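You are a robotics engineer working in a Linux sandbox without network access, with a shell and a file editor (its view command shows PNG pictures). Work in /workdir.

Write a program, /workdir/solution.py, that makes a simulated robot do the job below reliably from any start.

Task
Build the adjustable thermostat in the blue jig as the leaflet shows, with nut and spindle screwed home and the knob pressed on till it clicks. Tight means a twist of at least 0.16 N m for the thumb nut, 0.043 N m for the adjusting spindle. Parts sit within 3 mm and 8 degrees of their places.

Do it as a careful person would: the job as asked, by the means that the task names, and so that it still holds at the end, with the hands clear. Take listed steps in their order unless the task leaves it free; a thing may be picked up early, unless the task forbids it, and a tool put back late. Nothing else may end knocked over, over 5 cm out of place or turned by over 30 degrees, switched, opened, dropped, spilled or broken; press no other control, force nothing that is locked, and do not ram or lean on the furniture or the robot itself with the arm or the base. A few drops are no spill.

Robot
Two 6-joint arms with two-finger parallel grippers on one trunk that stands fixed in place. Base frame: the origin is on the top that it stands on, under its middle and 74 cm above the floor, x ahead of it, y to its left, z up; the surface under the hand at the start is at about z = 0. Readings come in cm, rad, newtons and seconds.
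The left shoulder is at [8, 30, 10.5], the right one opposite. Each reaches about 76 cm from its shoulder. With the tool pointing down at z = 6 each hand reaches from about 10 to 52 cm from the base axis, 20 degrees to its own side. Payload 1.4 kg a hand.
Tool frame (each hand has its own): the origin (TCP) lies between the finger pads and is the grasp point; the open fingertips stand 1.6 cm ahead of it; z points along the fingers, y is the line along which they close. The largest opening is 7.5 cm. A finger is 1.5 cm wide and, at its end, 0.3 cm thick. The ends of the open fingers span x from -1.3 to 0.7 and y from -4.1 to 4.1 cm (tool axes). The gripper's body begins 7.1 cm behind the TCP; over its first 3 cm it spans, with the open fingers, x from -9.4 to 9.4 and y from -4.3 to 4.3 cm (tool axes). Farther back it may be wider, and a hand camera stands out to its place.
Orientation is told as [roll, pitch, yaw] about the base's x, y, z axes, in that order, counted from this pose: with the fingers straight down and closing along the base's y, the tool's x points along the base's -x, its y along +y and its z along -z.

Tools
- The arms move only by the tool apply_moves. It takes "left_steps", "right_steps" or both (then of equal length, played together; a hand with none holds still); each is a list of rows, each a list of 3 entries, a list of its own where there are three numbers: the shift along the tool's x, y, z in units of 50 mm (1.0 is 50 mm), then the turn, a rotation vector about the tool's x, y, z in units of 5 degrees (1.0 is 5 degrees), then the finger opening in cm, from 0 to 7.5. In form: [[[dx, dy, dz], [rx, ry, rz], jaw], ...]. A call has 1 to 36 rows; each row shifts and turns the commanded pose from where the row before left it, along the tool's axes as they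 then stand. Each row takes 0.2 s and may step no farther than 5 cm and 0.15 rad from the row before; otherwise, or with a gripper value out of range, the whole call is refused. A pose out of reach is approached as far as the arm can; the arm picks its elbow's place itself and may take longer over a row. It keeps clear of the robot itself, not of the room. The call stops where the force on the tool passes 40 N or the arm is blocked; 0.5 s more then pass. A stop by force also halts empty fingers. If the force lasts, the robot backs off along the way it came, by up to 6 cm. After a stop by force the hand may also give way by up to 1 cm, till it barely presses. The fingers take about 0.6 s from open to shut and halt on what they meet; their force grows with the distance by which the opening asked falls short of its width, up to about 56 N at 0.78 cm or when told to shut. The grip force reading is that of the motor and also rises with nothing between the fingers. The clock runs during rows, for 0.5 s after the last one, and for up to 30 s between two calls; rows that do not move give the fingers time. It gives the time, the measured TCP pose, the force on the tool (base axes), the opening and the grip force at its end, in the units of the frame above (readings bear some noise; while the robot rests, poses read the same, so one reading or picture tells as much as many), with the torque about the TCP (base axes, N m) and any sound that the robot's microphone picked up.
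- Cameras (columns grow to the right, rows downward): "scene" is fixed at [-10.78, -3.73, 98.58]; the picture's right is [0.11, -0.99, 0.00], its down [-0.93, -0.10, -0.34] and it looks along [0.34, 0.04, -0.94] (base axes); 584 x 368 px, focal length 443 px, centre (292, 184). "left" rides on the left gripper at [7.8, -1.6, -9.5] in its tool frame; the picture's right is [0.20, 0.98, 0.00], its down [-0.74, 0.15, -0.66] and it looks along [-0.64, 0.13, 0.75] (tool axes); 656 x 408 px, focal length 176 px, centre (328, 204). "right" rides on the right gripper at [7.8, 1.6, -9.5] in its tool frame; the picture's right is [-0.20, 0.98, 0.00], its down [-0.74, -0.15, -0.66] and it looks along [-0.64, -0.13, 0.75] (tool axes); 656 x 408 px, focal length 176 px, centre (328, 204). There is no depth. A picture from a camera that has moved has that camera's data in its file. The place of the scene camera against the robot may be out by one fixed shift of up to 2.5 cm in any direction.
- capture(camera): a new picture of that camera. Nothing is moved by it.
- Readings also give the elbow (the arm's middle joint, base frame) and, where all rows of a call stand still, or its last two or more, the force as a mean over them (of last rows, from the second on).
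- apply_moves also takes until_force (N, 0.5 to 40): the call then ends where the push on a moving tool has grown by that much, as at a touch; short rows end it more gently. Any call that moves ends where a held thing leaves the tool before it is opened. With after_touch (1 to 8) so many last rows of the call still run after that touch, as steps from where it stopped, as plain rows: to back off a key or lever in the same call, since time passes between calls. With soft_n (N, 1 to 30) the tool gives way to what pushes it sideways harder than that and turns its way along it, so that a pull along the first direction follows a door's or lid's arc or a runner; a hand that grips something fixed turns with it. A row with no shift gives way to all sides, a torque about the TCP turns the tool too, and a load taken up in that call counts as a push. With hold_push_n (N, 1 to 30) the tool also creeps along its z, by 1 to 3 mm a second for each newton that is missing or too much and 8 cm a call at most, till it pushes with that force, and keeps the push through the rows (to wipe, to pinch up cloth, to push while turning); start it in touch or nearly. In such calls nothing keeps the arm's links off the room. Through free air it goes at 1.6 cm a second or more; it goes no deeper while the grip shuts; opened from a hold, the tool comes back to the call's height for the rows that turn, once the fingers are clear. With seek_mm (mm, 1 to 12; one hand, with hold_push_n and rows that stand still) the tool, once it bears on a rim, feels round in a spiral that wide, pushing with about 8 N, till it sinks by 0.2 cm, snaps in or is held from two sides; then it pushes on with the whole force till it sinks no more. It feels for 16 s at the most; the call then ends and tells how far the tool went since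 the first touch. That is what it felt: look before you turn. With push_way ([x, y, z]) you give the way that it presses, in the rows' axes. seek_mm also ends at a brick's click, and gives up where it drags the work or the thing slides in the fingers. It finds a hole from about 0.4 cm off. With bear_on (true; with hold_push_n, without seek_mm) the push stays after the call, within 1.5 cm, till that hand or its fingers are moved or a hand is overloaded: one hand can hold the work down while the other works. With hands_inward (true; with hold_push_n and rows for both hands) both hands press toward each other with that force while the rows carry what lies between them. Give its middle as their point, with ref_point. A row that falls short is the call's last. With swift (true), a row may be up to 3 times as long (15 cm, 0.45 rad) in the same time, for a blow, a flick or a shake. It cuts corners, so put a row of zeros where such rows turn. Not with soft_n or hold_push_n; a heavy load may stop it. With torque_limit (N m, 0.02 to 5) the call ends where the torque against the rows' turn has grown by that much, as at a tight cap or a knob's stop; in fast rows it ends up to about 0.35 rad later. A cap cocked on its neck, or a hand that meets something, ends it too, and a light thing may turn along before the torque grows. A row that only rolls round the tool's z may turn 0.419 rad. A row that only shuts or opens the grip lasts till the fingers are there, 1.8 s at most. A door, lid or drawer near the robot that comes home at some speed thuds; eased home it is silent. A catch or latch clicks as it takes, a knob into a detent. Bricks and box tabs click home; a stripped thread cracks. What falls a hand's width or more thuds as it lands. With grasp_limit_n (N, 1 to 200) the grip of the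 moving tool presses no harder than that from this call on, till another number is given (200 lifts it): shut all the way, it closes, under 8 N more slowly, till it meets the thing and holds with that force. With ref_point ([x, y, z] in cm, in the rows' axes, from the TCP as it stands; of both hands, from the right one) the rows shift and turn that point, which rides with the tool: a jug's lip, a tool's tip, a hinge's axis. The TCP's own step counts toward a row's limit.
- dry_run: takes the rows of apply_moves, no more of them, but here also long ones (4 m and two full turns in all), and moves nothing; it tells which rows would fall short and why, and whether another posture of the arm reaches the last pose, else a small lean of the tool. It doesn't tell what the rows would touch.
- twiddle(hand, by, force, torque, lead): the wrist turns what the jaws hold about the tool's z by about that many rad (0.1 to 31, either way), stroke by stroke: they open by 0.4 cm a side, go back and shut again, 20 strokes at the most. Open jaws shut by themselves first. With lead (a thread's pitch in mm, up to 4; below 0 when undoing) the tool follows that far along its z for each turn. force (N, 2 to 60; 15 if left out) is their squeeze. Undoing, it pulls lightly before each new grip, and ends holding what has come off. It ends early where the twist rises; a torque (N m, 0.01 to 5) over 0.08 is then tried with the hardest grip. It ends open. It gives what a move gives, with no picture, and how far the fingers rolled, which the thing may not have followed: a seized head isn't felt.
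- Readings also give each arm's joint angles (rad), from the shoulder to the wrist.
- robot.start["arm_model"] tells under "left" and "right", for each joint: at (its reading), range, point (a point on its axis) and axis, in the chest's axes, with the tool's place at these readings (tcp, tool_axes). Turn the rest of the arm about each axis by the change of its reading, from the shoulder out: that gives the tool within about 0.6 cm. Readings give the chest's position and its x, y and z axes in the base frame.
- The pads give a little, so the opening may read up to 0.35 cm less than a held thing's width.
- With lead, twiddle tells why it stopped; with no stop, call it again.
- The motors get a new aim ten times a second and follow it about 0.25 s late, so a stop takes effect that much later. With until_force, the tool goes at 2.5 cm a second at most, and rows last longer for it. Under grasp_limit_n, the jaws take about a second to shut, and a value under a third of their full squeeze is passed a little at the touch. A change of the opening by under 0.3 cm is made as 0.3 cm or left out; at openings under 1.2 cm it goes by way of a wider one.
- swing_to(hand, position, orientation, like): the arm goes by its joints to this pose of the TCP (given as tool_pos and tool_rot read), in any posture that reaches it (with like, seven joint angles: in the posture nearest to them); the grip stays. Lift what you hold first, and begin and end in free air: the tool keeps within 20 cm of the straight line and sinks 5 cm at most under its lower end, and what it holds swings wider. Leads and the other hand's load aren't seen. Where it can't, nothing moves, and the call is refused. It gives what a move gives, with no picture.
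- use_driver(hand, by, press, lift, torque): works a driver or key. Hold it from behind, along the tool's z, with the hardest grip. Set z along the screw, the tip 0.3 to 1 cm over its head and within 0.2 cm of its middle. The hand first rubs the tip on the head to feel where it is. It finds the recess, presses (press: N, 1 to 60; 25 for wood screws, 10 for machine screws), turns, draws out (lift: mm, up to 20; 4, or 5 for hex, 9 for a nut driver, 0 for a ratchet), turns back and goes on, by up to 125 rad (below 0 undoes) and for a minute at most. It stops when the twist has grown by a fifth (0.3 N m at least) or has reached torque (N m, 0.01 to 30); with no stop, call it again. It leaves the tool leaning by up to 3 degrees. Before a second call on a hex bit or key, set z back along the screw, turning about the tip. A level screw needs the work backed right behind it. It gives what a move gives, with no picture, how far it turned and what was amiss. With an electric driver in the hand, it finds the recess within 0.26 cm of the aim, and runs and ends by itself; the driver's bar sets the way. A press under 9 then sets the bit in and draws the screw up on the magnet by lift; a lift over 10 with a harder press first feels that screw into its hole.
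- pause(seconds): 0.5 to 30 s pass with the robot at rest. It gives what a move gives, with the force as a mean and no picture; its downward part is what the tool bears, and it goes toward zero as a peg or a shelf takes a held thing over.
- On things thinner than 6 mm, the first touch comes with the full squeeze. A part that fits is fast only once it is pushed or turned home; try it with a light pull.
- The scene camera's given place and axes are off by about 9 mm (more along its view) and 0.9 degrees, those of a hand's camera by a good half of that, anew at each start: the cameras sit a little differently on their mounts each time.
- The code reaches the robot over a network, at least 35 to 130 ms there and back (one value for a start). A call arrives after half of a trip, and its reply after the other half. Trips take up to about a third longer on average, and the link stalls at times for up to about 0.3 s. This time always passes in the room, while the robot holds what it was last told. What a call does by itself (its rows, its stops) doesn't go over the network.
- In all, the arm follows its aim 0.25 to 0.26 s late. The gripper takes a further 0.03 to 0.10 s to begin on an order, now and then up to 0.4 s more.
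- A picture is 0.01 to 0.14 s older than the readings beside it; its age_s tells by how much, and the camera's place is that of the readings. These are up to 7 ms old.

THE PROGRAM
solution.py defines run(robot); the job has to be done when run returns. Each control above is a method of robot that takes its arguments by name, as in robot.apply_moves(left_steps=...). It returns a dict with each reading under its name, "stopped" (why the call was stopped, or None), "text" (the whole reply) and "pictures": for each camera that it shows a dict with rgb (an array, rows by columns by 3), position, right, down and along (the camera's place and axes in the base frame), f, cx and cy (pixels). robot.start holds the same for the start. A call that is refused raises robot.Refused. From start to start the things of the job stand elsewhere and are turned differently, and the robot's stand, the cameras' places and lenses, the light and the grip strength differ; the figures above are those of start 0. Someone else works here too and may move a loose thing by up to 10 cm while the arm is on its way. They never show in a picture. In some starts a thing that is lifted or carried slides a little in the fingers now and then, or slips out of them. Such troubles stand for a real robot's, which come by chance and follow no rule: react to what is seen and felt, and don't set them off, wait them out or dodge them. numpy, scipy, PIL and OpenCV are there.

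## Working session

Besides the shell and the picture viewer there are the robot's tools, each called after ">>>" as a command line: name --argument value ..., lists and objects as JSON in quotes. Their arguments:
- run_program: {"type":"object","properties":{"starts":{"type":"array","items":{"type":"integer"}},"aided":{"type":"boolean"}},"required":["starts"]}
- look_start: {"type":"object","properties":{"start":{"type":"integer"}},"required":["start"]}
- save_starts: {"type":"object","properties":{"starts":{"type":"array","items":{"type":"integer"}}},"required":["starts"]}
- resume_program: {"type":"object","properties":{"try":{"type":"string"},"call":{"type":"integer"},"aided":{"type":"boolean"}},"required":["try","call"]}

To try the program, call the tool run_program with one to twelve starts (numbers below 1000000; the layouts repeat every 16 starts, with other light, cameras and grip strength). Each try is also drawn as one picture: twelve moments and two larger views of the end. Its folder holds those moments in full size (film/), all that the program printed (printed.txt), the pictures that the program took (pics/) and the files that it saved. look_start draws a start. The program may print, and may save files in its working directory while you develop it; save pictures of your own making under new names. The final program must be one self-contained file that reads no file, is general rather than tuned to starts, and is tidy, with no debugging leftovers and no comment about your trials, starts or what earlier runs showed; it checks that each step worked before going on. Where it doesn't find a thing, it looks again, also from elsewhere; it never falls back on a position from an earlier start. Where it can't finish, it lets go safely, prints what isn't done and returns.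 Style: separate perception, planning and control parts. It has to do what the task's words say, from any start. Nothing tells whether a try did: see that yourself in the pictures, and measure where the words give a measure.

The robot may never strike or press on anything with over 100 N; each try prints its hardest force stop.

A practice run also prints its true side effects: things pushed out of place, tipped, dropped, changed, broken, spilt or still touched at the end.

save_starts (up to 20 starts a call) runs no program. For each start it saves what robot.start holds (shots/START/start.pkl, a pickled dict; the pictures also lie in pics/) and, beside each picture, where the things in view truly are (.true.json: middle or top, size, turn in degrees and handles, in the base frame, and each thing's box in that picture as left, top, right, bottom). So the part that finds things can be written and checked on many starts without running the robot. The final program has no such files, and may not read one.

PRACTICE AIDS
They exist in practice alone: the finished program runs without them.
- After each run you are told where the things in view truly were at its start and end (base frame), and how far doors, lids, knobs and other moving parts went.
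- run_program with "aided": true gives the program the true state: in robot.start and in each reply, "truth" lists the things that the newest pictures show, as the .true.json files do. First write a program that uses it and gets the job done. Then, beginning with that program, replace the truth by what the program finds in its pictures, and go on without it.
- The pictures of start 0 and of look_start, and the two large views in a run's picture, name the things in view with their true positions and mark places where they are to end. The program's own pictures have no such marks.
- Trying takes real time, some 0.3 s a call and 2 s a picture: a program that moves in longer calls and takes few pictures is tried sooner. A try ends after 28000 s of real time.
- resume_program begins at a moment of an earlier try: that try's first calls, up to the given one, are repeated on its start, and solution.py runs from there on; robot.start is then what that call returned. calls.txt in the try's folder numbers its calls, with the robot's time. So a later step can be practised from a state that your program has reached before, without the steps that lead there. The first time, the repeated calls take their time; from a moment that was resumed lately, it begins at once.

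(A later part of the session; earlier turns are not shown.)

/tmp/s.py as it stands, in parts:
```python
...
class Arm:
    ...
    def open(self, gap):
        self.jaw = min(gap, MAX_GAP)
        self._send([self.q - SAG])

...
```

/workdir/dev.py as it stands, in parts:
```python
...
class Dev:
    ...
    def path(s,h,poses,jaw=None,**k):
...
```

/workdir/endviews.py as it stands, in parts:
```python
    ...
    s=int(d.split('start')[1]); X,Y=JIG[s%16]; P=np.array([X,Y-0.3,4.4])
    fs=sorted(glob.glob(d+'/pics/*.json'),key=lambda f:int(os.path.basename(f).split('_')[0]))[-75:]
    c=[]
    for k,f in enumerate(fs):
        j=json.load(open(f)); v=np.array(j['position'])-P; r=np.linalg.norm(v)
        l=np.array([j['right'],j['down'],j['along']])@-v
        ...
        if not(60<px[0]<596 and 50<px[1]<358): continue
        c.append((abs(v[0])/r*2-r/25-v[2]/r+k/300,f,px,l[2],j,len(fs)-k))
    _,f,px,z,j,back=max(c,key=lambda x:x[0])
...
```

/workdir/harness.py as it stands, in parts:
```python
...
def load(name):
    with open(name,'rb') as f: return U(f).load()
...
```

View /tmp/ends048.png

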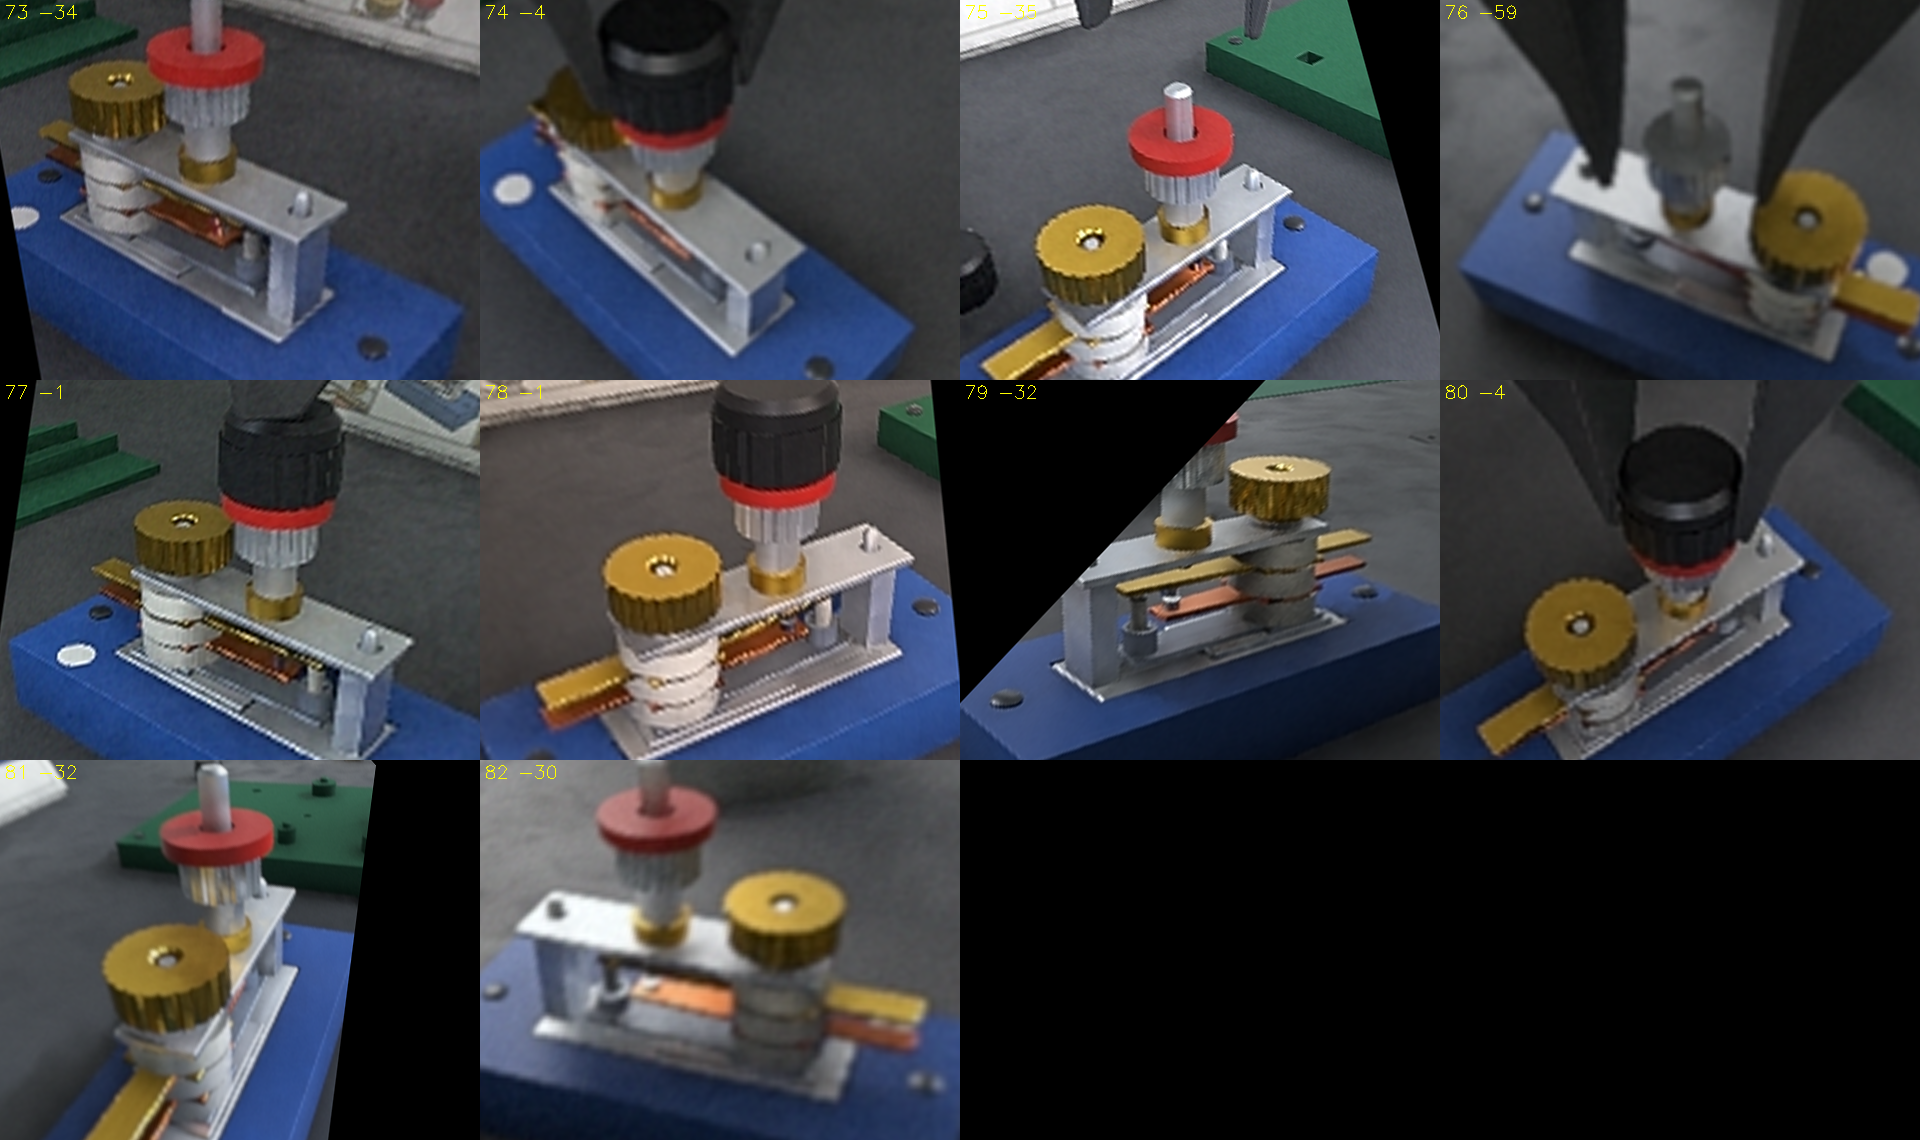

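```bash
cd /workdir && sed -e 's/\[-75:\]/[-330:]/' -e 's/abs(v\[0\])\/r\*2-r\/25-v\[2\]\/r+k\/300/-2*v[2]\/max(abs(v[0]),.1)-r\/25+k\/1500/' endviews.py > endviews2.py && ./py endviews2.py /tmp/ends048b.png runs/048_start74 runs/048_start76 runs/048_start80 runs/048_start81
```

```text
(no output)
```

View /tmp/ends048b.png

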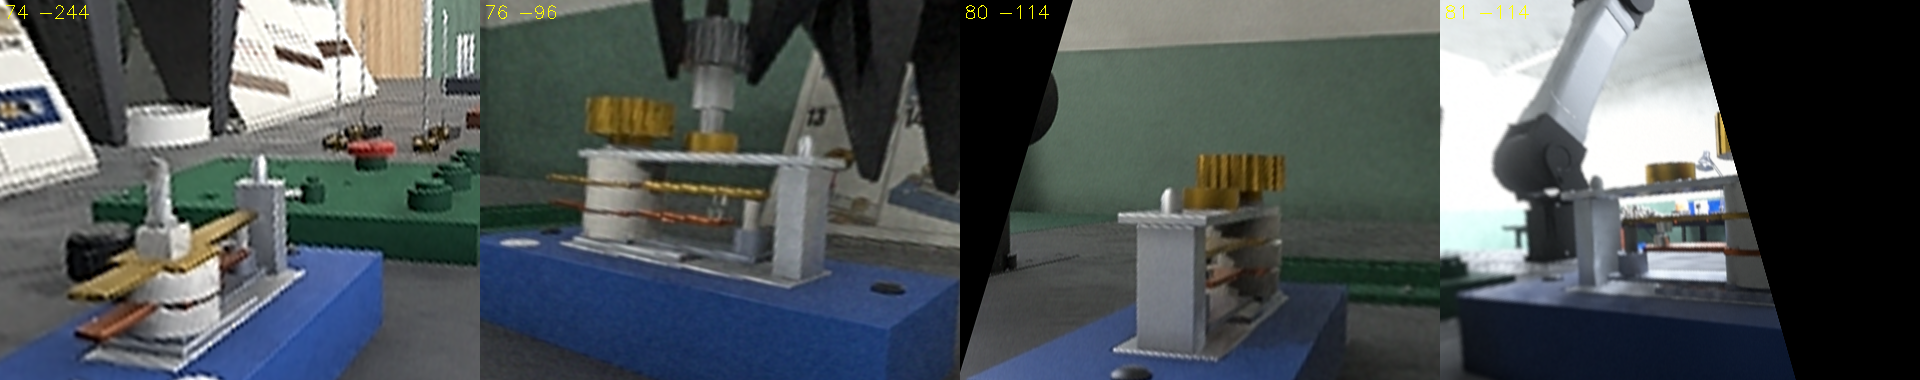

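```bash
cd /workdir && sed -e 's/\[-75:\]/[-260:]/' -e 's/abs(v\[0\])\/r\*2-r\/25-v\[2\]\/r+k\/300/-1.2*v[2]\/max(abs(v[0]),.1)+2*abs(v[0])\/r-r\/40+k\/1500/' endviews.py > endviews2.py && ./py endviews2.py /tmp/ends048b.png runs/048_start74 runs/048_start80 && ./py -c "
import cv2; im=cv2.imread('/tmp/ends048b.png'); cv2.imwrite('/tmp/ends048b.png',im[:,:960])"
```

```text
(no output)
```

View /tmp/ends048b.png

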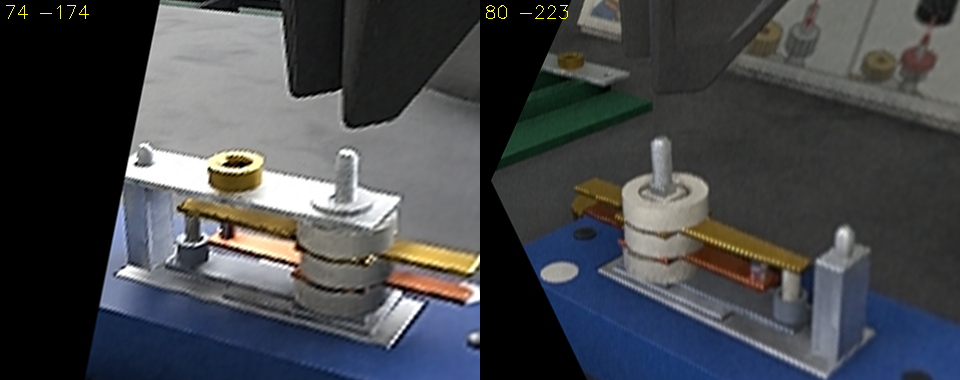

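>>> run_program --starts '[83,84,85,86,87,88,89,90,91,92,93,94]'

```text
start 83: the program ran to its end; ended at 2452 s after 3654 calls; force stops 0; side effects: none; picture: runs/049_start83/film.png
truly, at the start (base frame, cm): thermostat bracket middle [41.6, -24.5, 2.1], turned -58.0 degrees; bimetal strip middle [20.9, 25.6, 1.8], turned -88.0 degrees; ceramic spacer middle [20.5, -9.6, 2.7], turned -90.0 degrees; copper contact blade middle [24.6, 26.8, 1.6], turned -86.0 degrees; ceramic spacer middle [27.2, -14.2, 1.9], turned -75.0 degrees; brass contact blade middle [28.2, 26.5, 1.4], turned -90.0 degrees; ceramic spacer middle [20.5, -18.4, 2.7], turned -90.0 degrees; steel bridge middle [34.3, 25.9, 1.8], turned -85.0 degrees; red stop ring middle [25.3, -18.4, 2.6], turned -90.0 degrees; thumb nut middle [14.4, -24.2, 0.6], turned 17.0 degrees; adjusting spindle middle [32.3, 15.4, 0.9], turned 85.0 degrees; black knob middle [9.4, 13.3, 0.9], turned 143.0 degrees; stiff-lead thermostat middle [32.6, -36.2, 4.7], turned -84.0 degrees; stiff-lead thermostat middle [32.6, -42.3, 4.7], turned -103.0 degrees; stiff-lead thermostat middle [26.4, -36.1, 4.7], turned -77.0 degrees; thermostat leaflet middle [49.4, 4.2, 13.3], turned -86.0 degrees
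truly, at the end (base frame, cm): thermostat bracket middle [22.5, 6.0, 4.0], turned -90.0 degrees; bimetal strip middle [22.5, 6.2, 2.8], turned -89.0 degrees; ceramic spacer middle [22.5, 8.1, 3.6], turned 45.0 degrees; copper contact blade middle [22.4, 7.9, 3.3], turned -90.0 degrees; ceramic spacer middle [22.4, 8.1, 2.8], turned -163.0 degrees; brass contact blade middle [22.5, 7.4, 3.8], turned -90.0 degrees; ceramic spacer middle [22.4, 8.1, 4.3], turned -123.0 degrees; steel bridge middle [22.4, 5.6, 5.0], turned -90.0 degrees; red stop ring middle [22.4, 5.3, 7.6], turned -88.0 degrees; thumb nut middle [22.5, 8.1, 5.6], turned -34.0 degrees; adjusting spindle middle [22.4, 5.3, 6.6], turned -41.0 degrees; black knob middle [22.4, 5.3, 8.7], turned 112.0 degrees; stiff-lead thermostat middle [26.4, -36.1, 4.7], turned -77.0 degrees; thermostat leaflet middle [49.4, 4.2, 13.3], turned -86.0 degrees; stiff-lead thermostat middle [20.2, -36.0, 4.7], turned -94.0 degrees; stiff-lead thermostat middle [20.2, -42.5, 4.7], turned -78.0 degrees
The thermostat is built.

start 84: the program ran to its end; ended at 2378 s after 3424 calls; force stops 0; side effects: none; picture: runs/049_start84/film.png
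truly, at the start (base frame, cm): thermostat bracket middle [9.9, 12.4, 2.1], turned 90.0 degrees; bimetal strip middle [20.4, 30.8, 1.8], turned -90.0 degrees; square ceramic tube middle [28.0, -19.0, 1.0], turned 158.0 degrees; ceramic spacer middle [20.5, -4.6, 2.7], turned -90.0 degrees; copper contact blade middle [24.5, 30.1, 1.6], turned -90.0 degrees; ceramic spacer middle [27.5, -8.2, 1.9], turned -105.0 degrees; brass contact blade middle [29.2, 30.7, 1.4], turned -99.0 degrees; ceramic spacer middle [20.5, -13.4, 2.7], turned -90.0 degrees; steel bridge middle [34.5, 31.4, 1.8], turned -81.0 degrees; washer middle [25.3, -4.6, 2.5], turned -90.0 degrees; red stop ring middle [25.3, -13.4, 2.6], turned -90.0 degrees; thumb nut middle [31.0, 4.5, 0.6], turned 163.0 degrees; adjusting spindle middle [32.0, 17.4, 0.9], turned 108.0 degrees; black knob middle [39.0, -20.9, 0.9], turned -50.0 degrees; stiff-lead thermostat middle [32.6, -31.2, 4.7], turned -84.0 degrees; stiff-lead thermostat middle [32.6, -37.3, 4.7], turned -103.0 degrees
truly, at the end (base frame, cm): thermostat bracket middle [22.5, 11.0, 4.0], turned -91.0 degrees; bimetal strip middle [22.5, 11.2, 2.8], turned -91.0 degrees; ceramic push pin middle [22.5, 8.9, 3.2], turned 87.0 degrees; ceramic spacer middle [22.5, 13.1, 2.8], turned -124.0 degrees; copper contact blade middle [22.5, 12.7, 3.3], turned -90.0 degrees; ceramic spacer middle [22.5, 13.0, 3.6], turned -21.0 degrees; brass contact blade middle [22.5, 12.3, 3.8], turned -89.0 degrees; ceramic spacer middle [22.5, 13.0, 4.3], turned 62.0 degrees; steel bridge middle [22.5, 10.5, 5.0], turned -91.0 degrees; red stop ring middle [22.5, 10.3, 7.6], turned 139.0 degrees; thumb nut middle [22.5, 13.1, 5.6], turned 125.0 degrees;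 adjusting spindle middle [22.5, 10.3, 6.6], turned -29.0 degrees; black knob middle [22.5, 10.3, 8.7], turned 8.0 degrees; stiff-lead thermostat middle [32.6, -31.2, 4.7], turned -84.0 degrees; thermostat leaflet middle [51.5, 9.8, 13.3], turned -102.0 degrees; stiff-lead thermostat middle [26.4, -31.1, 4.7], turned -77.0 degrees
The thermostat is built.

start 85: the program ran to its end; ended at 2536 s after 3432 calls; force stops 0; side effects: none; picture: runs/049_start85/film.png
truly, at the start (base frame, cm): thermostat bracket middle [43.5, -3.5, 2.1], turned -86.0 degrees; bimetal strip middle [25.2, 20.7, 1.8], turned -91.0 degrees; ceramic spacer middle [25.5, -14.6, 2.7], turned -90.0 degrees; copper contact blade middle [29.8, 21.0, 1.6], turned -90.0 degrees; ceramic spacer middle [27.8, -18.7, 1.9], turned -96.0 degrees; brass contact blade middle [34.4, 20.9, 1.4], turned -92.0 degrees; ceramic spacer middle [34.8, -23.2, 1.9], turned -52.0 degrees; steel bridge middle [38.5, 21.3, 1.8], turned -84.0 degrees; washer middle [33.9, -18.7, 1.7], turned -76.0 degrees; red stop ring middle [30.3, -23.4, 2.6], turned -90.0 degrees; thumb nut middle [22.9, 10.3, 0.6], turned 13.0 degrees; adjusting spindle middle [39.3, 9.8, 0.9], turned -35.0 degrees; black knob middle [34.6, -4.3, 0.9], turned 62.0 degrees; stiff-lead thermostat middle [37.6, -41.2, 4.7], turned -84.0 degrees; stiff-lead thermostat middle [31.4, -41.1, 4.7], turned -77.0 degrees; stiff-lead thermostat middle [37.6, -47.3, 4.7], turned -103.0 degrees
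truly, at the end (base frame, cm): thermostat bracket middle [27.5, 1.0, 4.0], turned -90.0 degrees; bimetal strip middle [27.6, 1.3, 2.8], turned -88.0 degrees; ceramic spacer middle [27.5, 3.1, 2.8], turned 17.0 degrees; copper contact blade middle [27.5, 2.8, 3.3], turned -89.0 degrees; ceramic spacer middle [27.5, 3.1, 4.3], turned 72.0 degrees; brass contact blade middle [27.5, 2.4, 3.8], turned -90.0 degrees; ceramic spacer middle [27.5, 3.1, 3.6], turned 58.0 degrees; steel bridge middle [27.5, 0.6, 5.0], turned -91.0 degrees; red stop ring middle [27.5, 0.3, 7.6], turned 55.0 degrees; thumb nut middle [27.5, 3.1, 5.6], turned 53.0 degrees; adjusting spindle middle [27.5, 0.3, 6.6], turned 55.0 degrees; black knob middle [27.5, 0.4, 8.7], turned 60.0 degrees; stiff-lead thermostat middle [37.6, -41.2, 4.7], turned -84.0 degrees; stiff-lead thermostat middle [31.4, -41.1, 4.7], turned -77.0 degrees; stiff-lead thermostat middle [37.6, -47.3, 4.7], turned -103.0 degrees; stiff-lead thermostat middle [31.4, -47.4, 4.7], turned -97.0 degrees
The thermostat is built.

start 86: the program ran to its end; ended at 2570 s after 3395 calls; force stops 0; side effects: none; picture: runs/049_start86/film.png
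truly, at the start (base frame, cm): thermostat bracket middle [41.9, -8.8, 2.1], turned -61.0 degrees; bimetal strip middle [25.4, 20.8, 1.8], turned -90.0 degrees; ceramic spacer middle [30.4, -18.5, 1.9], turned -98.0 degrees; copper contact blade middle [29.1, 20.5, 1.6], turned -95.0 degrees; ceramic spacer middle [25.5, -19.0, 2.7], turned -90.0 degrees; brass contact blade middle [34.2, 20.8, 1.4], turned -90.0 degrees; ceramic spacer middle [34.4, -22.9, 1.9], turned -93.0 degrees; steel bridge middle [38.9, 21.6, 1.8], turned -101.0 degrees; washer middle [33.8, -18.5, 1.7], turned -90.0 degrees; red stop ring middle [30.3, -23.4, 2.6], turned -90.0 degrees; thumb nut middle [44.7, -0.7, 0.6], turned 144.0 degrees; adjusting spindle middle [18.7, 11.2, 0.9], turned -52.0 degrees; black knob middle [33.3, -5.9, 0.9], turned 63.0 degrees; stiff-lead thermostat middle [37.6, -41.2, 4.7], turned -84.0 degrees; stiff-lead thermostat middle [31.4, -41.1, 4.7], turned -77.0 degrees; stiff-lead thermostat middle [37.6, -47.3, 4.7], turned -103.0 degrees
truly, at the end (base frame, cm): thermostat bracket middle [27.5, 1.0, 4.0], turned -90.0 degrees; ceramic spacer middle [27.5, 3.0, 4.3], turned 23.0 degrees; copper contact blade middle [27.5, 2.9, 3.3], turned -87.0 degrees; ceramic spacer middle [27.5, 3.1, 3.6], turned -11.0 degrees; brass contact blade middle [27.5, 2.4, 3.8], turned -86.0 degrees; ceramic spacer middle [27.5, 3.1, 2.8], turned 43.0 degrees; steel bridge middle [27.5, 0.6, 5.0], turned -89.0 degrees; washer middle [27.4, 3.1, 4.9], turned 57.0 degrees; red stop ring middle [27.5, 0.3, 7.6], turned 54.0 degrees; thumb nut middle [27.5, 3.1, 5.6], turned 106.0 degrees; adjusting spindle middle [27.5, 0.3, 6.6], turned -162.0 degrees; black knob middle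 [27.5, 0.3, 8.7], turned 80.0 degrees; stiff-lead thermostat middle [37.6, -41.2, 4.7], turned -84.0 degrees; stiff-lead thermostat middle [31.4, -41.1, 4.7], turned -77.0 degrees; stiff-lead thermostat middle [25.2, -41.0, 4.7], turned -94.0 degrees; thermostat leaflet middle [58.9, 5.0, 13.3], turned -90.0 degrees
The thermostat is built.

start 87: the program ran to its end; ended at 2854 s after 3576 calls; force stops 0; side effects: none; picture: runs/049_start87/film.png
truly, at the start (base frame, cm): thermostat bracket middle [11.8, 5.9, 2.1], turned -4.0 degrees; bimetal strip middle [19.5, 20.5, 1.8], turned -84.0 degrees; ceramic push pin middle [37.0, 1.1, 0.7], turned -6.0 degrees; square ceramic tube middle [33.6, 14.5, 1.0], turned -137.0 degrees; ceramic spacer middle [20.5, -14.6, 2.7], turned -90.0 degrees; copper contact blade middle [23.2, 19.8, 1.6], turned -91.0 degrees; ceramic spacer middle [29.3, -22.0, 1.9], turned -92.0 degrees; brass contact blade middle [28.6, 21.5, 1.4], turned -90.0 degrees; ceramic spacer middle [23.7, -18.7, 1.9], turned -119.0 degrees; steel bridge middle [34.2, 22.0, 1.8], turned -86.0 degrees; washer middle [30.6, -16.8, 1.7], turned -107.0 degrees; red stop ring middle [25.3, -23.4, 2.6], turned -90.0 degrees; thumb nut middle [40.6, -19.8, 0.6], turned -171.0 degrees; adjusting spindle middle [16.5, -24.5, 0.9], turned 51.0 degrees; black knob middle [19.8, -32.4, 0.9], turned -50.0 degrees; stiff-lead thermostat middle [32.6, -41.2, 4.7], turned -84.0 degrees
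truly, at the end (base frame, cm): thermostat bracket middle [15.9, 1.3, 2.1], turned -93.0 degrees; bimetal strip middle [15.9, 1.5, 0.9], turned -93.0 degrees; brass contact blade middle [15.9, 2.7, 1.9], turned -94.0 degrees; steel bridge middle [15.9, 1.0, 3.1], turned -94.0 degrees; washer middle [16.0, 3.4, 3.0], turned -179.0 degrees; red stop ring middle [25.3, -23.4, 2.6], turned -90.0 degrees; thumb nut middle [40.6, -19.8, 0.6], turned -171.0 degrees; adjusting spindle middle [16.5, -24.5, 0.9], turned 51.0 degrees; black knob middle [19.8, -32.4, 0.9], turned -50.0 degrees; stiff-lead thermostat middle [32.6, -41.2, 4.7], turned -84.0 degrees; stiff-lead thermostat middle [26.4, -41.1, 4.7], turned -77.0 degrees; thermostat leaflet middle [56.1, 3.9, 13.3], turned -86.0 degrees; stiff-lead thermostat middle [20.2, -41.0, 4.7], turned -94.0 degrees
Trying again to fit the washer: the right arm was stopped: stopped in row 2 (right hand): the held thing left the tool; the commanded pose is now the measured one.
Trying again to fit the washer: the left arm was stopped: stopped in row 2 (left hand): the held thing left the tool; the commanded pose is now the measured one.
Trying again to fit the washer: the fingers missed the washer.
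Stopped, as the washer is nowhere to be seen. Not done: washer, nut, spindle, ring, knob.

start 88: the program ran to its end; ended at 2697 s after 3780 calls; force stops 0; side effects: none; picture: runs/049_start88/film.png
truly, at the start (base frame, cm): thermostat bracket middle [37.3, -7.5, 2.1], turned 107.0 degrees; bimetal strip middle [19.3, 25.6, 1.8], turned -87.0 degrees; square ceramic tube middle [16.2, -19.4, 1.0], turned 45.0 degrees; ceramic spacer middle [25.8, -14.2, 1.9], turned -109.0 degrees; copper contact blade middle [24.5, 25.5, 1.6], turned -92.0 degrees; ceramic spacer middle [20.5, -14.0, 2.7], turned -90.0 degrees; brass contact blade middle [29.2, 25.8, 1.4], turned -90.0 degrees; ceramic spacer middle [20.5, -18.4, 2.7], turned -90.0 degrees; steel bridge middle [34.0, 25.2, 1.8], turned -94.0 degrees; washer middle [24.3, -10.5, 1.7], turned -79.0 degrees; red stop ring middle [25.3, -18.4, 2.6], turned -90.0 degrees; thumb nut middle [11.4, 14.1, 0.6], turned -165.0 degrees; adjusting spindle middle [29.2, 11.3, 0.9], turned 179.0 degrees; black knob middle [35.9, 2.7, 0.9], turned 101.0 degrees; stiff-lead thermostat middle [32.6, -36.2, 4.7], turned -84.0 degrees; stiff-lead thermostat middle [32.6, -42.3, 4.7], turned -103.0 degrees
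truly, at the end (base frame, cm): thermostat bracket middle [22.5, 6.0, 4.0], turned -90.0 degrees; bimetal strip middle [22.5, 6.3, 2.8], turned -89.0 degrees; ceramic spacer middle [22.5, 8.1, 3.6], turned -165.0 degrees; copper contact blade middle [22.4, 7.9, 3.3], turned -89.0 degrees; ceramic spacer middle [22.5, 8.1, 4.3], turned 0.0 degrees; brass contact blade middle [22.4, 7.5, 3.8], turned -90.0 degrees; ceramic spacer middle [22.5, 8.2, 2.8], turned 4.0 degrees; steel bridge middle [22.5, 5.6, 5.0], turned -90.0 degrees; red stop ring middle [22.4, 5.4, 7.6], turned -158.0 degrees; thumb nut middle [22.5, 8.1, 5.6], turned 140.0 degrees; adjusting spindle middle [22.5, 5.4, 6.6], turned 154.0 degrees; black knob middle [22.5, 5.4, 8.7], turned 88.0 degrees; stiff-lead thermostat middle [32.6, -36.2, 4.7], turned -84.0 degrees; stiff-lead thermostat middle [32.6, -42.3, 4.7], turned -103.0 degrees; stiff-lead thermostat middle [26.4, -36.1, 4.7], turned -77.0 degrees; thermostat leaflet middle [55.7, 6.1, 13.3], turned -83.0 degrees
The thermostat is built.

start 89: the program ran to its end; ended at 2829 s after 4117 calls; force stops 0; side effects: none; picture: runs/049_start89/film.png
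truly, at the start (base frame, cm): thermostat bracket middle [1.9, 10.0, 2.1], turned 148.0 degrees; bimetal strip middle [19.4, 35.8, 1.8], turned -83.0 degrees; square ceramic tube middle [38.7, -11.7, 1.0], turned -129.0 degrees; ceramic spacer middle [20.5, 0.4, 2.7], turned -90.0 degrees; copper contact blade middle [25.2, 34.9, 1.6], turned -93.0 degrees; ceramic spacer middle [22.9, -3.6, 1.9], turned -97.0 degrees; brass contact blade middle [28.8, 36.0, 1.4], turned -88.0 degrees; ceramic spacer middle [20.6, -8.5, 2.7], turned -95.0 degrees; steel bridge middle [34.5, 36.5, 1.8], turned -84.0 degrees; washer middle [26.6, -2.9, 1.7], turned -87.0 degrees; red stop ring middle [25.3, -8.4, 2.6], turned -90.0 degrees; thumb nut middle [31.2, -18.3, 0.6], turned 124.0 degrees; adjusting spindle middle [37.0, 6.5, 0.9], turned -153.0 degrees; black knob middle [9.3, 0.3, 0.9], turned -96.0 degrees; thermostat leaflet middle [52.1, 24.6, 13.3], turned -88.0 degrees; stiff-lead thermostat middle [32.6, -32.3, 4.7], turned -103.0 degrees
truly, at the end (base frame, cm): thermostat bracket middle [22.5, 16.0, 4.0], turned -90.0 degrees; bimetal strip middle [22.5, 16.2, 2.8], turned -90.0 degrees; ceramic spacer middle [22.5, 18.0, 3.6], turned -61.0 degrees; copper contact blade middle [22.5, 17.8, 3.3], turned -92.0 degrees; ceramic spacer middle [22.5, 18.0, 4.3], turned -164.0 degrees; brass contact blade middle [22.5, 17.3, 3.8], turned -91.0 degrees; ceramic spacer middle [22.5, 18.0, 2.8], turned -176.0 degrees; steel bridge middle [22.5, 15.6, 5.0], turned -91.0 degrees; red stop ring middle [22.5, 15.3, 7.6], turned -48.0 degrees; thumb nut middle [22.5, 18.1, 5.6], turned -8.0 degrees; adjusting spindle middle [22.5, 15.3, 6.6], turned -25.0 degrees; black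 knob middle [22.5, 15.3, 8.7], turned -155.0 degrees; thermostat leaflet middle [52.1, 24.6, 13.3], turned -88.0 degrees; stiff-lead thermostat middle [32.6, -32.3, 4.7], turned -103.0 degrees; stiff-lead thermostat middle [32.6, -26.2, 4.7], turned -84.0 degrees; stiff-lead thermostat middle [26.4, -32.4, 4.7], turned -97.0 degrees
Trying again to fit the knob: the knob is not where it was.
The thermostat is built.

start 90: the program ran to its end; ended at 2766 s after 3543 calls; force stops 0; side effects: none; picture: runs/049_start90/film.png
truly, at the start (base frame, cm): thermostat bracket middle [19.0, -8.1, 2.1], turned 37.0 degrees; bimetal strip middle [25.4, 20.8, 1.8], turned -90.0 degrees; ceramic push pin middle [32.1, 8.8, 0.7], turned 169.0 degrees; square ceramic tube middle [45.7, -11.3, 1.0], turned 134.0 degrees; ceramic spacer middle [25.5, -14.6, 2.7], turned -90.0 degrees; copper contact blade middle [28.8, 20.9, 1.6], turned -91.0 degrees; ceramic spacer middle [35.0, -19.3, 1.9], turned -84.0 degrees; brass contact blade middle [33.5, 21.1, 1.4], turned -94.0 degrees; ceramic spacer middle [25.5, -19.0, 2.7], turned -89.0 degrees; steel bridge middle [38.3, 21.5, 1.8], turned -99.0 degrees; washer middle [31.4, -15.5, 1.7], turned -96.0 degrees; red stop ring middle [30.3, -23.4, 2.6], turned -90.0 degrees; thumb nut middle [35.4, 12.8, 0.6], turned 50.0 degrees; adjusting spindle middle [46.5, 5.2, 0.9], turned -80.0 degrees; black knob middle [36.0, -7.5, 0.9], turned 116.0 degrees; stiff-lead thermostat middle [37.6, -41.2, 4.7], turned -84.0 degrees
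truly, at the end (base frame, cm): thermostat bracket middle [27.5, 1.0, 4.0], turned -90.0 degrees; bimetal strip middle [27.5, 1.2, 2.8], turned -89.0 degrees; ceramic spacer middle [27.5, 3.1, 2.8], turned -43.0 degrees; copper contact blade middle [27.5, 2.8, 3.3], turned -89.0 degrees; ceramic spacer middle [27.4, 3.1, 4.3], turned -133.0 degrees; brass contact blade middle [27.5, 2.4, 3.8], turned -89.0 degrees; ceramic spacer middle [27.5, 3.1, 3.6], turned -89.0 degrees; steel bridge middle [27.4, 0.6, 5.0], turned -90.0 degrees; red stop ring middle [27.4, 0.4, 7.6], turned 55.0 degrees; thumb nut middle [27.5, 3.1, 5.6], turned 76.0 degrees; adjusting spindle middle [27.4, 0.3, 6.6], turned -162.0 degrees; black knob middle [27.4, 0.3, 8.7], turned 111.0 degrees; stiff-lead thermostat middle [37.6, -41.2, 4.7], turned -84.0 degrees; stiff-lead thermostat middle [31.4, -41.1, 4.7], turned -77.0 degrees; stiff-lead thermostat middle [37.6, -47.3, 4.7], turned -103.0 degrees; thermostat leaflet middle [61.0, -7.8, 13.3], turned -96.0 degrees
Trying again to fit the washer: the right arm was stopped: stopped in row 2 (right hand): the held thing left the tool; the commanded pose is now the measured one.
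Trying again to fit the knob: the knob is not where it was.
The thermostat is built.

start 91: the program ran to its end; ended at 2725 s after 3828 calls; force stops 0; side effects: none; picture: runs/049_start91/film.png
truly, at the start (base frame, cm): thermostat bracket middle [35.7, -8.3, 2.1], turned 36.0 degrees; bimetal strip middle [24.2, 15.9, 1.8], turned -89.0 degrees; square ceramic tube middle [30.7, -15.9, 1.0], turned -103.0 degrees; ceramic spacer middle [35.2, -21.9, 1.9], turned -56.0 degrees; copper contact blade middle [29.0, 16.3, 1.6], turned -86.0 degrees; ceramic spacer middle [25.5, -24.0, 2.7], turned -90.0 degrees; brass contact blade middle [34.1, 16.2, 1.4], turned -93.0 degrees; ceramic spacer middle [25.5, -28.4, 2.7], turned -90.0 degrees; steel bridge middle [38.6, 16.0, 1.8], turned -90.0 degrees; washer middle [28.9, -21.7, 1.7], turned -96.0 degrees; red stop ring middle [30.3, -28.4, 2.6], turned -90.0 degrees; thumb nut middle [41.1, -23.1, 0.6], turned -102.0 degrees; adjusting spindle middle [42.1, 3.2, 0.9], turned 46.0 degrees; black knob middle [34.8, -1.1, 0.9], turned -49.0 degrees; stiff-lead thermostat middle [37.6, -46.2, 4.7], turned -84.0 degrees; stiff-lead thermostat middle [31.4, -46.1, 4.7], turned -77.0 degrees
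truly, at the end (base frame, cm): thermostat bracket middle [27.5, -4.0, 4.0], turned -90.0 degrees; bimetal strip middle [27.5, -3.8, 2.8], turned -88.0 degrees; ceramic spacer middle [27.5, -2.0, 4.3], turned -150.0 degrees; copper contact blade middle [27.5, -2.2, 3.3], turned -89.0 degrees; ceramic spacer middle [27.5, -2.0, 3.6], turned -107.0 degrees; brass contact blade middle [27.5, -2.7, 3.8], turned -90.0 degrees; ceramic spacer middle [27.5, -2.0, 2.8], turned -123.0 degrees; steel bridge middle [27.4, -4.4, 5.0], turned -90.0 degrees; washer middle [27.4, -1.9, 4.9], turned -123.0 degrees; red stop ring middle [27.4, -4.7, 7.6], turned -148.0 degrees; thumb nut middle [27.5, -1.9, 5.6], turned -180.0 degrees; adjusting spindle middle [27.4, -4.7, 6.6], turned -60.0 degrees; black knob middle [27.4, -4.7, 8.7], turned -50.0 degrees; stiff-lead thermostat middle [31.4, -46.1, 4.7], turned -77.0 degrees; stiff-lead thermostat middle [25.2, -46.0, 4.7], turned -94.0 degrees; stiff-lead thermostat middle [31.4, -52.4, 4.7], turned -97.0 degrees
Trying again to thread the copper on: the copper does not go onto the tube.
Trying again to thread the copper on: the copper does not go onto the tube.
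Trying again to fit the spacer: the spacer is not where it was.
The thermostat is built.

start 92: the program ran to its end; ended at 2605 s after 3734 calls; force stops 0; side effects: none; picture: runs/049_start92/film.png
truly, at the start (base frame, cm): thermostat bracket middle [13.9, 14.2, 2.1], turned -22.0 degrees; bimetal strip middle [19.2, 24.1, 1.7], turned -88.0 degrees; square ceramic tube middle [40.4, 15.5, 1.0], turned -71.0 degrees; ceramic spacer middle [24.3, -13.5, 1.9], turned -86.0 degrees; copper contact blade middle [22.9, 26.5, 1.6], turned -86.0 degrees; ceramic spacer middle [20.5, -14.0, 2.7], turned -90.0 degrees; brass contact blade middle [29.2, 25.8, 1.4], turned -90.0 degrees; ceramic spacer middle [31.3, -13.9, 1.9], turned -63.0 degrees; steel bridge middle [32.9, 26.4, 1.8], turned -87.0 degrees; washer middle [25.3, -9.6, 2.5], turned -90.0 degrees; red stop ring middle [25.3, -18.4, 2.6], turned -90.0 degrees; thumb nut middle [35.3, -2.1, 0.6], turned 121.0 degrees; adjusting spindle middle [13.9, -5.5, 0.9], turned 155.0 degrees; black knob middle [33.5, -25.1, 0.9], turned -126.0 degrees; stiff-lead thermostat middle [32.6, -36.2, 4.7], turned -84.0 degrees; stiff-lead thermostat middle [32.6, -42.3, 4.7], turned -103.0 degrees
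truly, at the end (base frame, cm): thermostat bracket middle [22.5, 6.0, 4.0], turned -91.0 degrees; bimetal strip middle [22.6, 6.2, 2.8], turned -90.0 degrees; ceramic push pin middle [22.5, 3.9, 3.2], turned -111.0 degrees; ceramic spacer middle [22.5, 8.0, 4.3], turned 175.0 degrees; copper contact blade middle [22.5, 7.8, 3.3], turned -91.0 degrees; ceramic spacer middle [22.5, 8.1, 3.6], turned 1.0 degrees; brass contact blade middle [22.5, 7.4, 3.8], turned -90.0 degrees; ceramic spacer middle [22.6, 8.1, 2.8], turned -96.0 degrees; steel bridge middle [22.4, 5.6, 5.0], turned -91.0 degrees; washer middle [22.5, 8.1, 4.9], turned 180.0 degrees; red stop ring middle [22.5, 5.3, 7.6], turned -62.0 degrees; thumb nut middle [22.5, 8.1, 5.6], turned -13.0 degrees; adjusting spindle middle [22.4, 5.3, 6.6], turned -47.0 degrees; black knob middle [22.4, 5.3, 8.7], turned -80.0 degrees; stiff-lead thermostat middle [32.6, -36.2, 4.7], turned -84.0 degrees; stiff-lead thermostat middle [32.6, -42.3, 4.7], turned -103.0 degrees
Trying again to fit the spacer: the spacer is not where it was.
The thermostat is built.

start 93: the program ran to its end; ended at 3069 s after 4202 calls; force stops 0; side effects: none; picture: runs/049_start93/film.png
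truly, at the start (base frame, cm): thermostat bracket middle [10.0, -4.6, 2.1], turned -2.0 degrees; bimetal strip middle [20.4, 25.8, 1.8], turned -90.0 degrees; ceramic push pin middle [34.7, 11.5, 0.7], turned -55.0 degrees; square ceramic tube middle [37.3, -21.4, 1.0], turned -70.0 degrees; ceramic spacer middle [30.4, -12.6, 1.9], turned -93.0 degrees; copper contact blade middle [25.5, 26.0, 1.6], turned -90.0 degrees; ceramic spacer middle [25.2, -13.1, 1.9], turned -89.0 degrees; brass contact blade middle [29.2, 26.5, 1.4], turned -94.0 degrees; ceramic spacer middle [20.5, -18.4, 2.7], turned -90.0 degrees; steel bridge middle [33.6, 26.0, 1.8], turned -90.0 degrees; red stop ring middle [25.3, -18.4, 2.6], turned -90.0 degrees; thumb nut middle [32.5, -28.0, 0.6], turned -27.0 degrees; adjusting spindle middle [16.1, 8.4, 0.9], turned 73.0 degrees; black knob middle [9.1, -13.4, 0.9], turned 29.0 degrees; stiff-lead thermostat middle [32.6, -36.2, 4.7], turned -84.0 degrees; stiff-lead thermostat middle [32.6, -42.3, 4.7], turned -103.0 degrees
truly, at the end (base frame, cm): thermostat bracket middle [22.5, 6.0, 4.0], turned -90.0 degrees; bimetal strip middle [22.5, 6.2, 2.8], turned -89.0 degrees; ceramic spacer middle [22.5, 8.0, 3.6], turned 54.0 degrees; copper contact blade middle [22.5, 7.8, 3.3], turned -89.0 degrees; ceramic spacer middle [22.5, 8.1, 4.3], turned -30.0 degrees; brass contact blade middle [22.5, 7.4, 3.8], turned -89.0 degrees; ceramic spacer middle [22.5, 8.1, 2.8], turned 29.0 degrees; steel bridge middle [22.5, 5.6, 5.0], turned -91.0 degrees; red stop ring middle [22.5, 5.4, 7.6], turned -54.0 degrees; thumb nut middle [22.5, 8.1, 5.6], turned 62.0 degrees; adjusting spindle middle [22.5, 5.3, 6.6], turned -37.0 degrees; black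 knob middle [22.5, 5.4, 8.7], turned -33.0 degrees; stiff-lead thermostat middle [32.6, -36.2, 4.7], turned -84.0 degrees; stiff-lead thermostat middle [26.4, -36.1, 4.7], turned -77.0 degrees; stiff-lead thermostat middle [20.2, -36.0, 4.7], turned -94.0 degrees; thermostat leaflet middle [54.6, 2.4, 13.3], turned -99.0 degrees
Trying again to fit the spacer: the spacer is not where it was.
Trying again to fit the bridge: the left arm was stopped: stopped in row 7 (left hand): the held thing left the tool; the commanded pose is now the measured one.
The thermostat is built.

start 94: the program ran to its end; ended at 2640 s after 3494 calls; force stops 0; side effects: none; picture: runs/049_start94/film.png
truly, at the start (base frame, cm): thermostat bracket middle [39.3, -5.3, 2.1], turned 77.0 degrees; bimetal strip middle [24.3, 20.3, 1.8], turned -91.0 degrees; ceramic push pin middle [27.2, -35.7, 0.7], turned 1.0 degrees; ceramic spacer middle [25.5, -14.6, 2.7], turned -90.0 degrees; copper contact blade middle [29.7, 20.6, 1.6], turned -89.0 degrees; ceramic spacer middle [35.3, -21.4, 1.9], turned -100.0 degrees; brass contact blade middle [33.7, 21.1, 1.4], turned -93.0 degrees; ceramic spacer middle [31.1, -18.5, 1.9], turned -89.0 degrees; steel bridge middle [38.0, 21.3, 1.8], turned -96.0 degrees; washer middle [36.1, -15.4, 1.7], turned -107.0 degrees; red stop ring middle [30.3, -23.4, 2.6], turned -90.0 degrees; thumb nut middle [17.1, -14.2, 0.6], turned 88.0 degrees; adjusting spindle middle [41.7, -20.1, 0.9], turned 5.0 degrees; black knob middle [32.4, 3.0, 0.9], turned -165.0 degrees; stiff-lead thermostat middle [37.6, -41.2, 4.7], turned -84.0 degrees; stiff-lead thermostat middle [31.4, -41.1, 4.7], turned -77.0 degrees
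truly, at the end (base frame, cm): thermostat bracket middle [27.5, 1.0, 4.0], turned -90.0 degrees; ceramic spacer middle [27.5, 3.0, 2.8], turned -42.0 degrees; copper contact blade middle [27.5, 2.7, 3.3], turned -91.0 degrees; ceramic spacer middle [27.5, 3.0, 3.6], turned -113.0 degrees; brass contact blade middle [27.5, 2.3, 3.8], turned -91.0 degrees; ceramic spacer middle [27.5, 3.0, 4.3], turned -109.0 degrees; steel bridge middle [27.5, 0.5, 5.0], turned -90.0 degrees; red stop ring middle [27.5, 0.3, 7.6], turned 49.0 degrees; thumb nut middle [27.5, 3.1, 5.6], turned -16.0 degrees; adjusting spindle middle [27.5, 0.2, 6.6], turned -57.0 degrees; black knob middle [27.5, 0.3, 8.7], turned 27.0 degrees; stiff-lead thermostat middle [37.6, -41.2, 4.7], turned -84.0 degrees; stiff-lead thermostat middle [31.4, -41.1, 4.7], turned -77.0 degrees; stiff-lead thermostat middle [37.6, -47.3, 4.7], turned -103.0 degrees; stiff-lead thermostat middle [31.4, -47.4, 4.7], turned -97.0 degrees; stiff-lead thermostat middle [25.2, -41.0, 4.7], turned -94.0 degrees
The thermostat is built.
```

```bash
cd /workdir && ls runs/049_start87/pics/*.png | wc -l && cat > strip.py <<'EOF'
"""strip.py out dir X Y Z first last [step] [scale]: the program's pictures, turned upright about a point."""
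import sys,glob,json,os,numpy as np,cv2
out,d=sys.argv[1:3]; P=np.array(sys.argv[3:6],float); a0,a1=map(int,sys.argv[6:8]); step=int(sys.argv[8]) if len(sys.argv)>8 else 1; S=float(sys.argv[9]) if len(sys.argv)>9 else 16
RMAX=float(os.environ.get('RMAX',25)); W,H=eval(os.environ.get('WH','(240,190)')); N=int(os.environ.get('N',8))
tiles=[]
for f in sorted(glob.glob(d+'/pics/*.json'),key=lambda f:int(os.path.basename(f).split('_')[0])):
    n=int(os.path.basename(f).split('_')[0])
    if not a0<=n<=a1: continue
    j=json.load(open(f)); R=np.array([j['right'],j['down'],j['along']]); a=P-np.array(j['position']); r=np.linalg.norm(a); l=R@a
    if l[2]<3 or r>RMAX: continue
    px=l[:2]/l[2]*j['f']+[j['cx'],j['cy']]
    if not(10<px[0]<646 and 10<px[1]<398): continue
    tiles.append((f,j,R,a/r,r,n))
print(len(tiles),[t[-1] for t in tiles][::step]); ims=[]
for f,j,R,a,r,n in tiles[::step]:
    x=np.cross(a,[0,0,1]); x/=np.linalg.norm(x); y=np.cross(a,x); F=r*S
    K=np.array([[j['f'],0,j['cx']],[0,j['f'],j['cy']],[0,0,1]]); K2=np.array([[F,0,W/2],[0,F,H/2],[0,0,1]])
    t=cv2.warpPerspective(cv2.imread(f[:-5]+'.png'),K@R@np.array([x,y,a]).T@np.linalg.inv(K2),(W,H),flags=cv2.WARP_INVERSE_MAP|cv2.INTER_CUBIC)
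    cv2.putText(t,os.path.basename(f)[:-5][:6],(4,14),0,.45,(0,255,255),1); ims.append(t)
while len(ims)%N: ims.append(ims[0]*0)
cv2.imwrite(out,np.vstack([np.hstack(ims[i:i+N]) for i in range(0,len(ims),N)]))
EOF
./py strip.py /tmp/a.png runs/049_start87 22.5 2 5 330 900 3
```

```text
423
13 [396, 403, 425, 444, 469]
```

View /workdir/runs/049_start87/film.png

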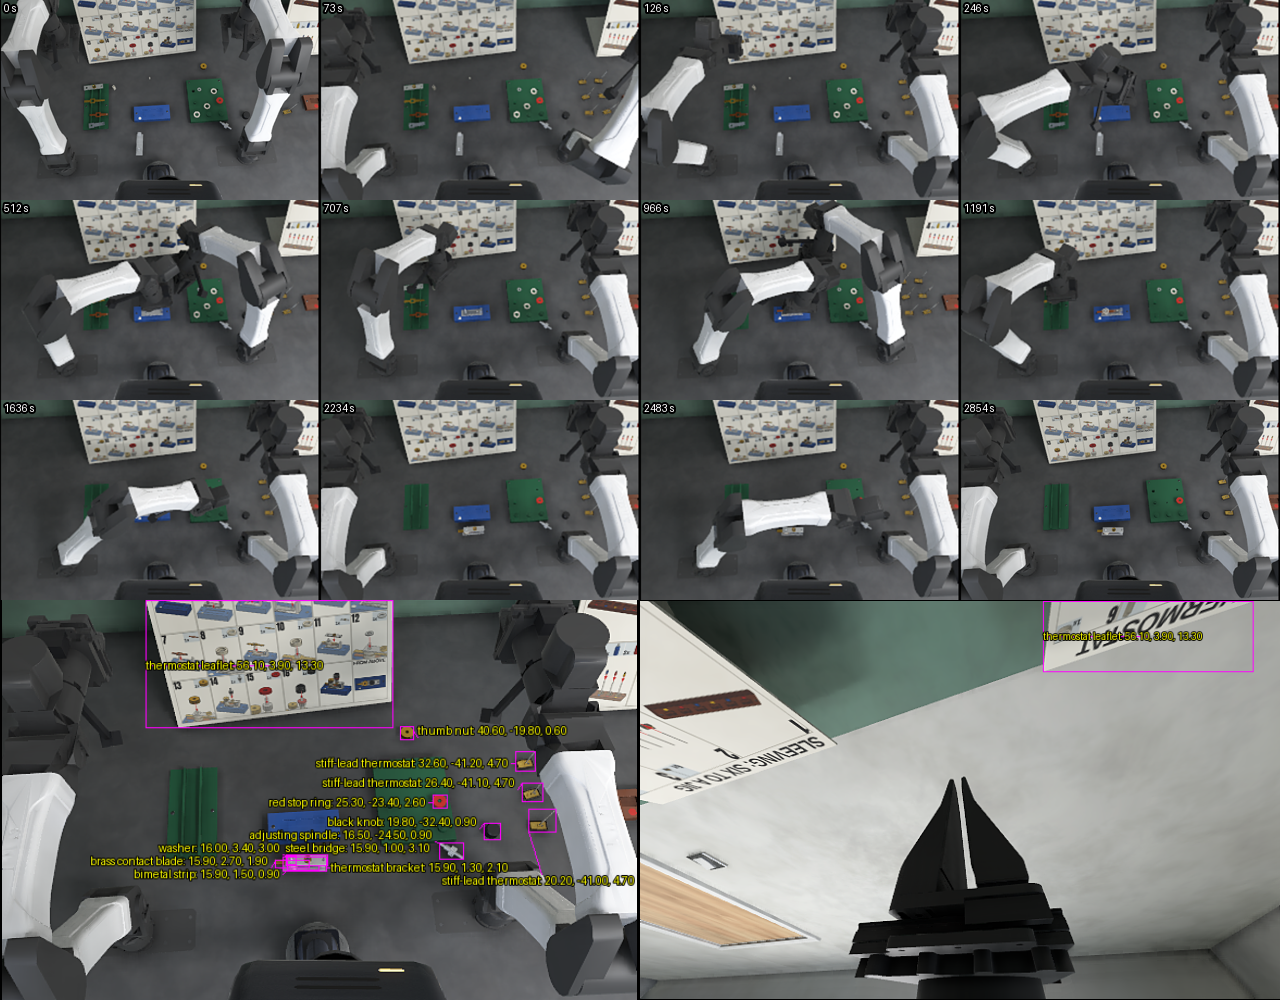

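```bash
cd /workdir && awk '$2>1330 && $2<2300' runs/049_start87/calls.txt | sed -n '1p;$p'; ./py strip.py /tmp/a.png runs/049_start87 22.5 2 5 2330 3400 2 13
```

```text
2500 1330.2 s apply_moves
3259 2299.9 s swing_to
112 [2404, 2407, 2409, 2412, 2416, 2423, 2426, 2432, 2439, 2535, 2539, 2541, 2546, 2551, 2557, 2560, 2564, 2571, 2678, 2685, 2687, 2694, 2698, 2702, 2706, 2712, 2720, 2792, 2797, 2799, 2824, 2842, 2854, 2862, 2868, 2878, 2959, 2977, 2988, 3008, 3026, 3044, 3061, 3089, 3107, 3126, 3144, 3163, 3187, 3200, 3209, 3221, 3251, 3327, 3378, 3384]
```

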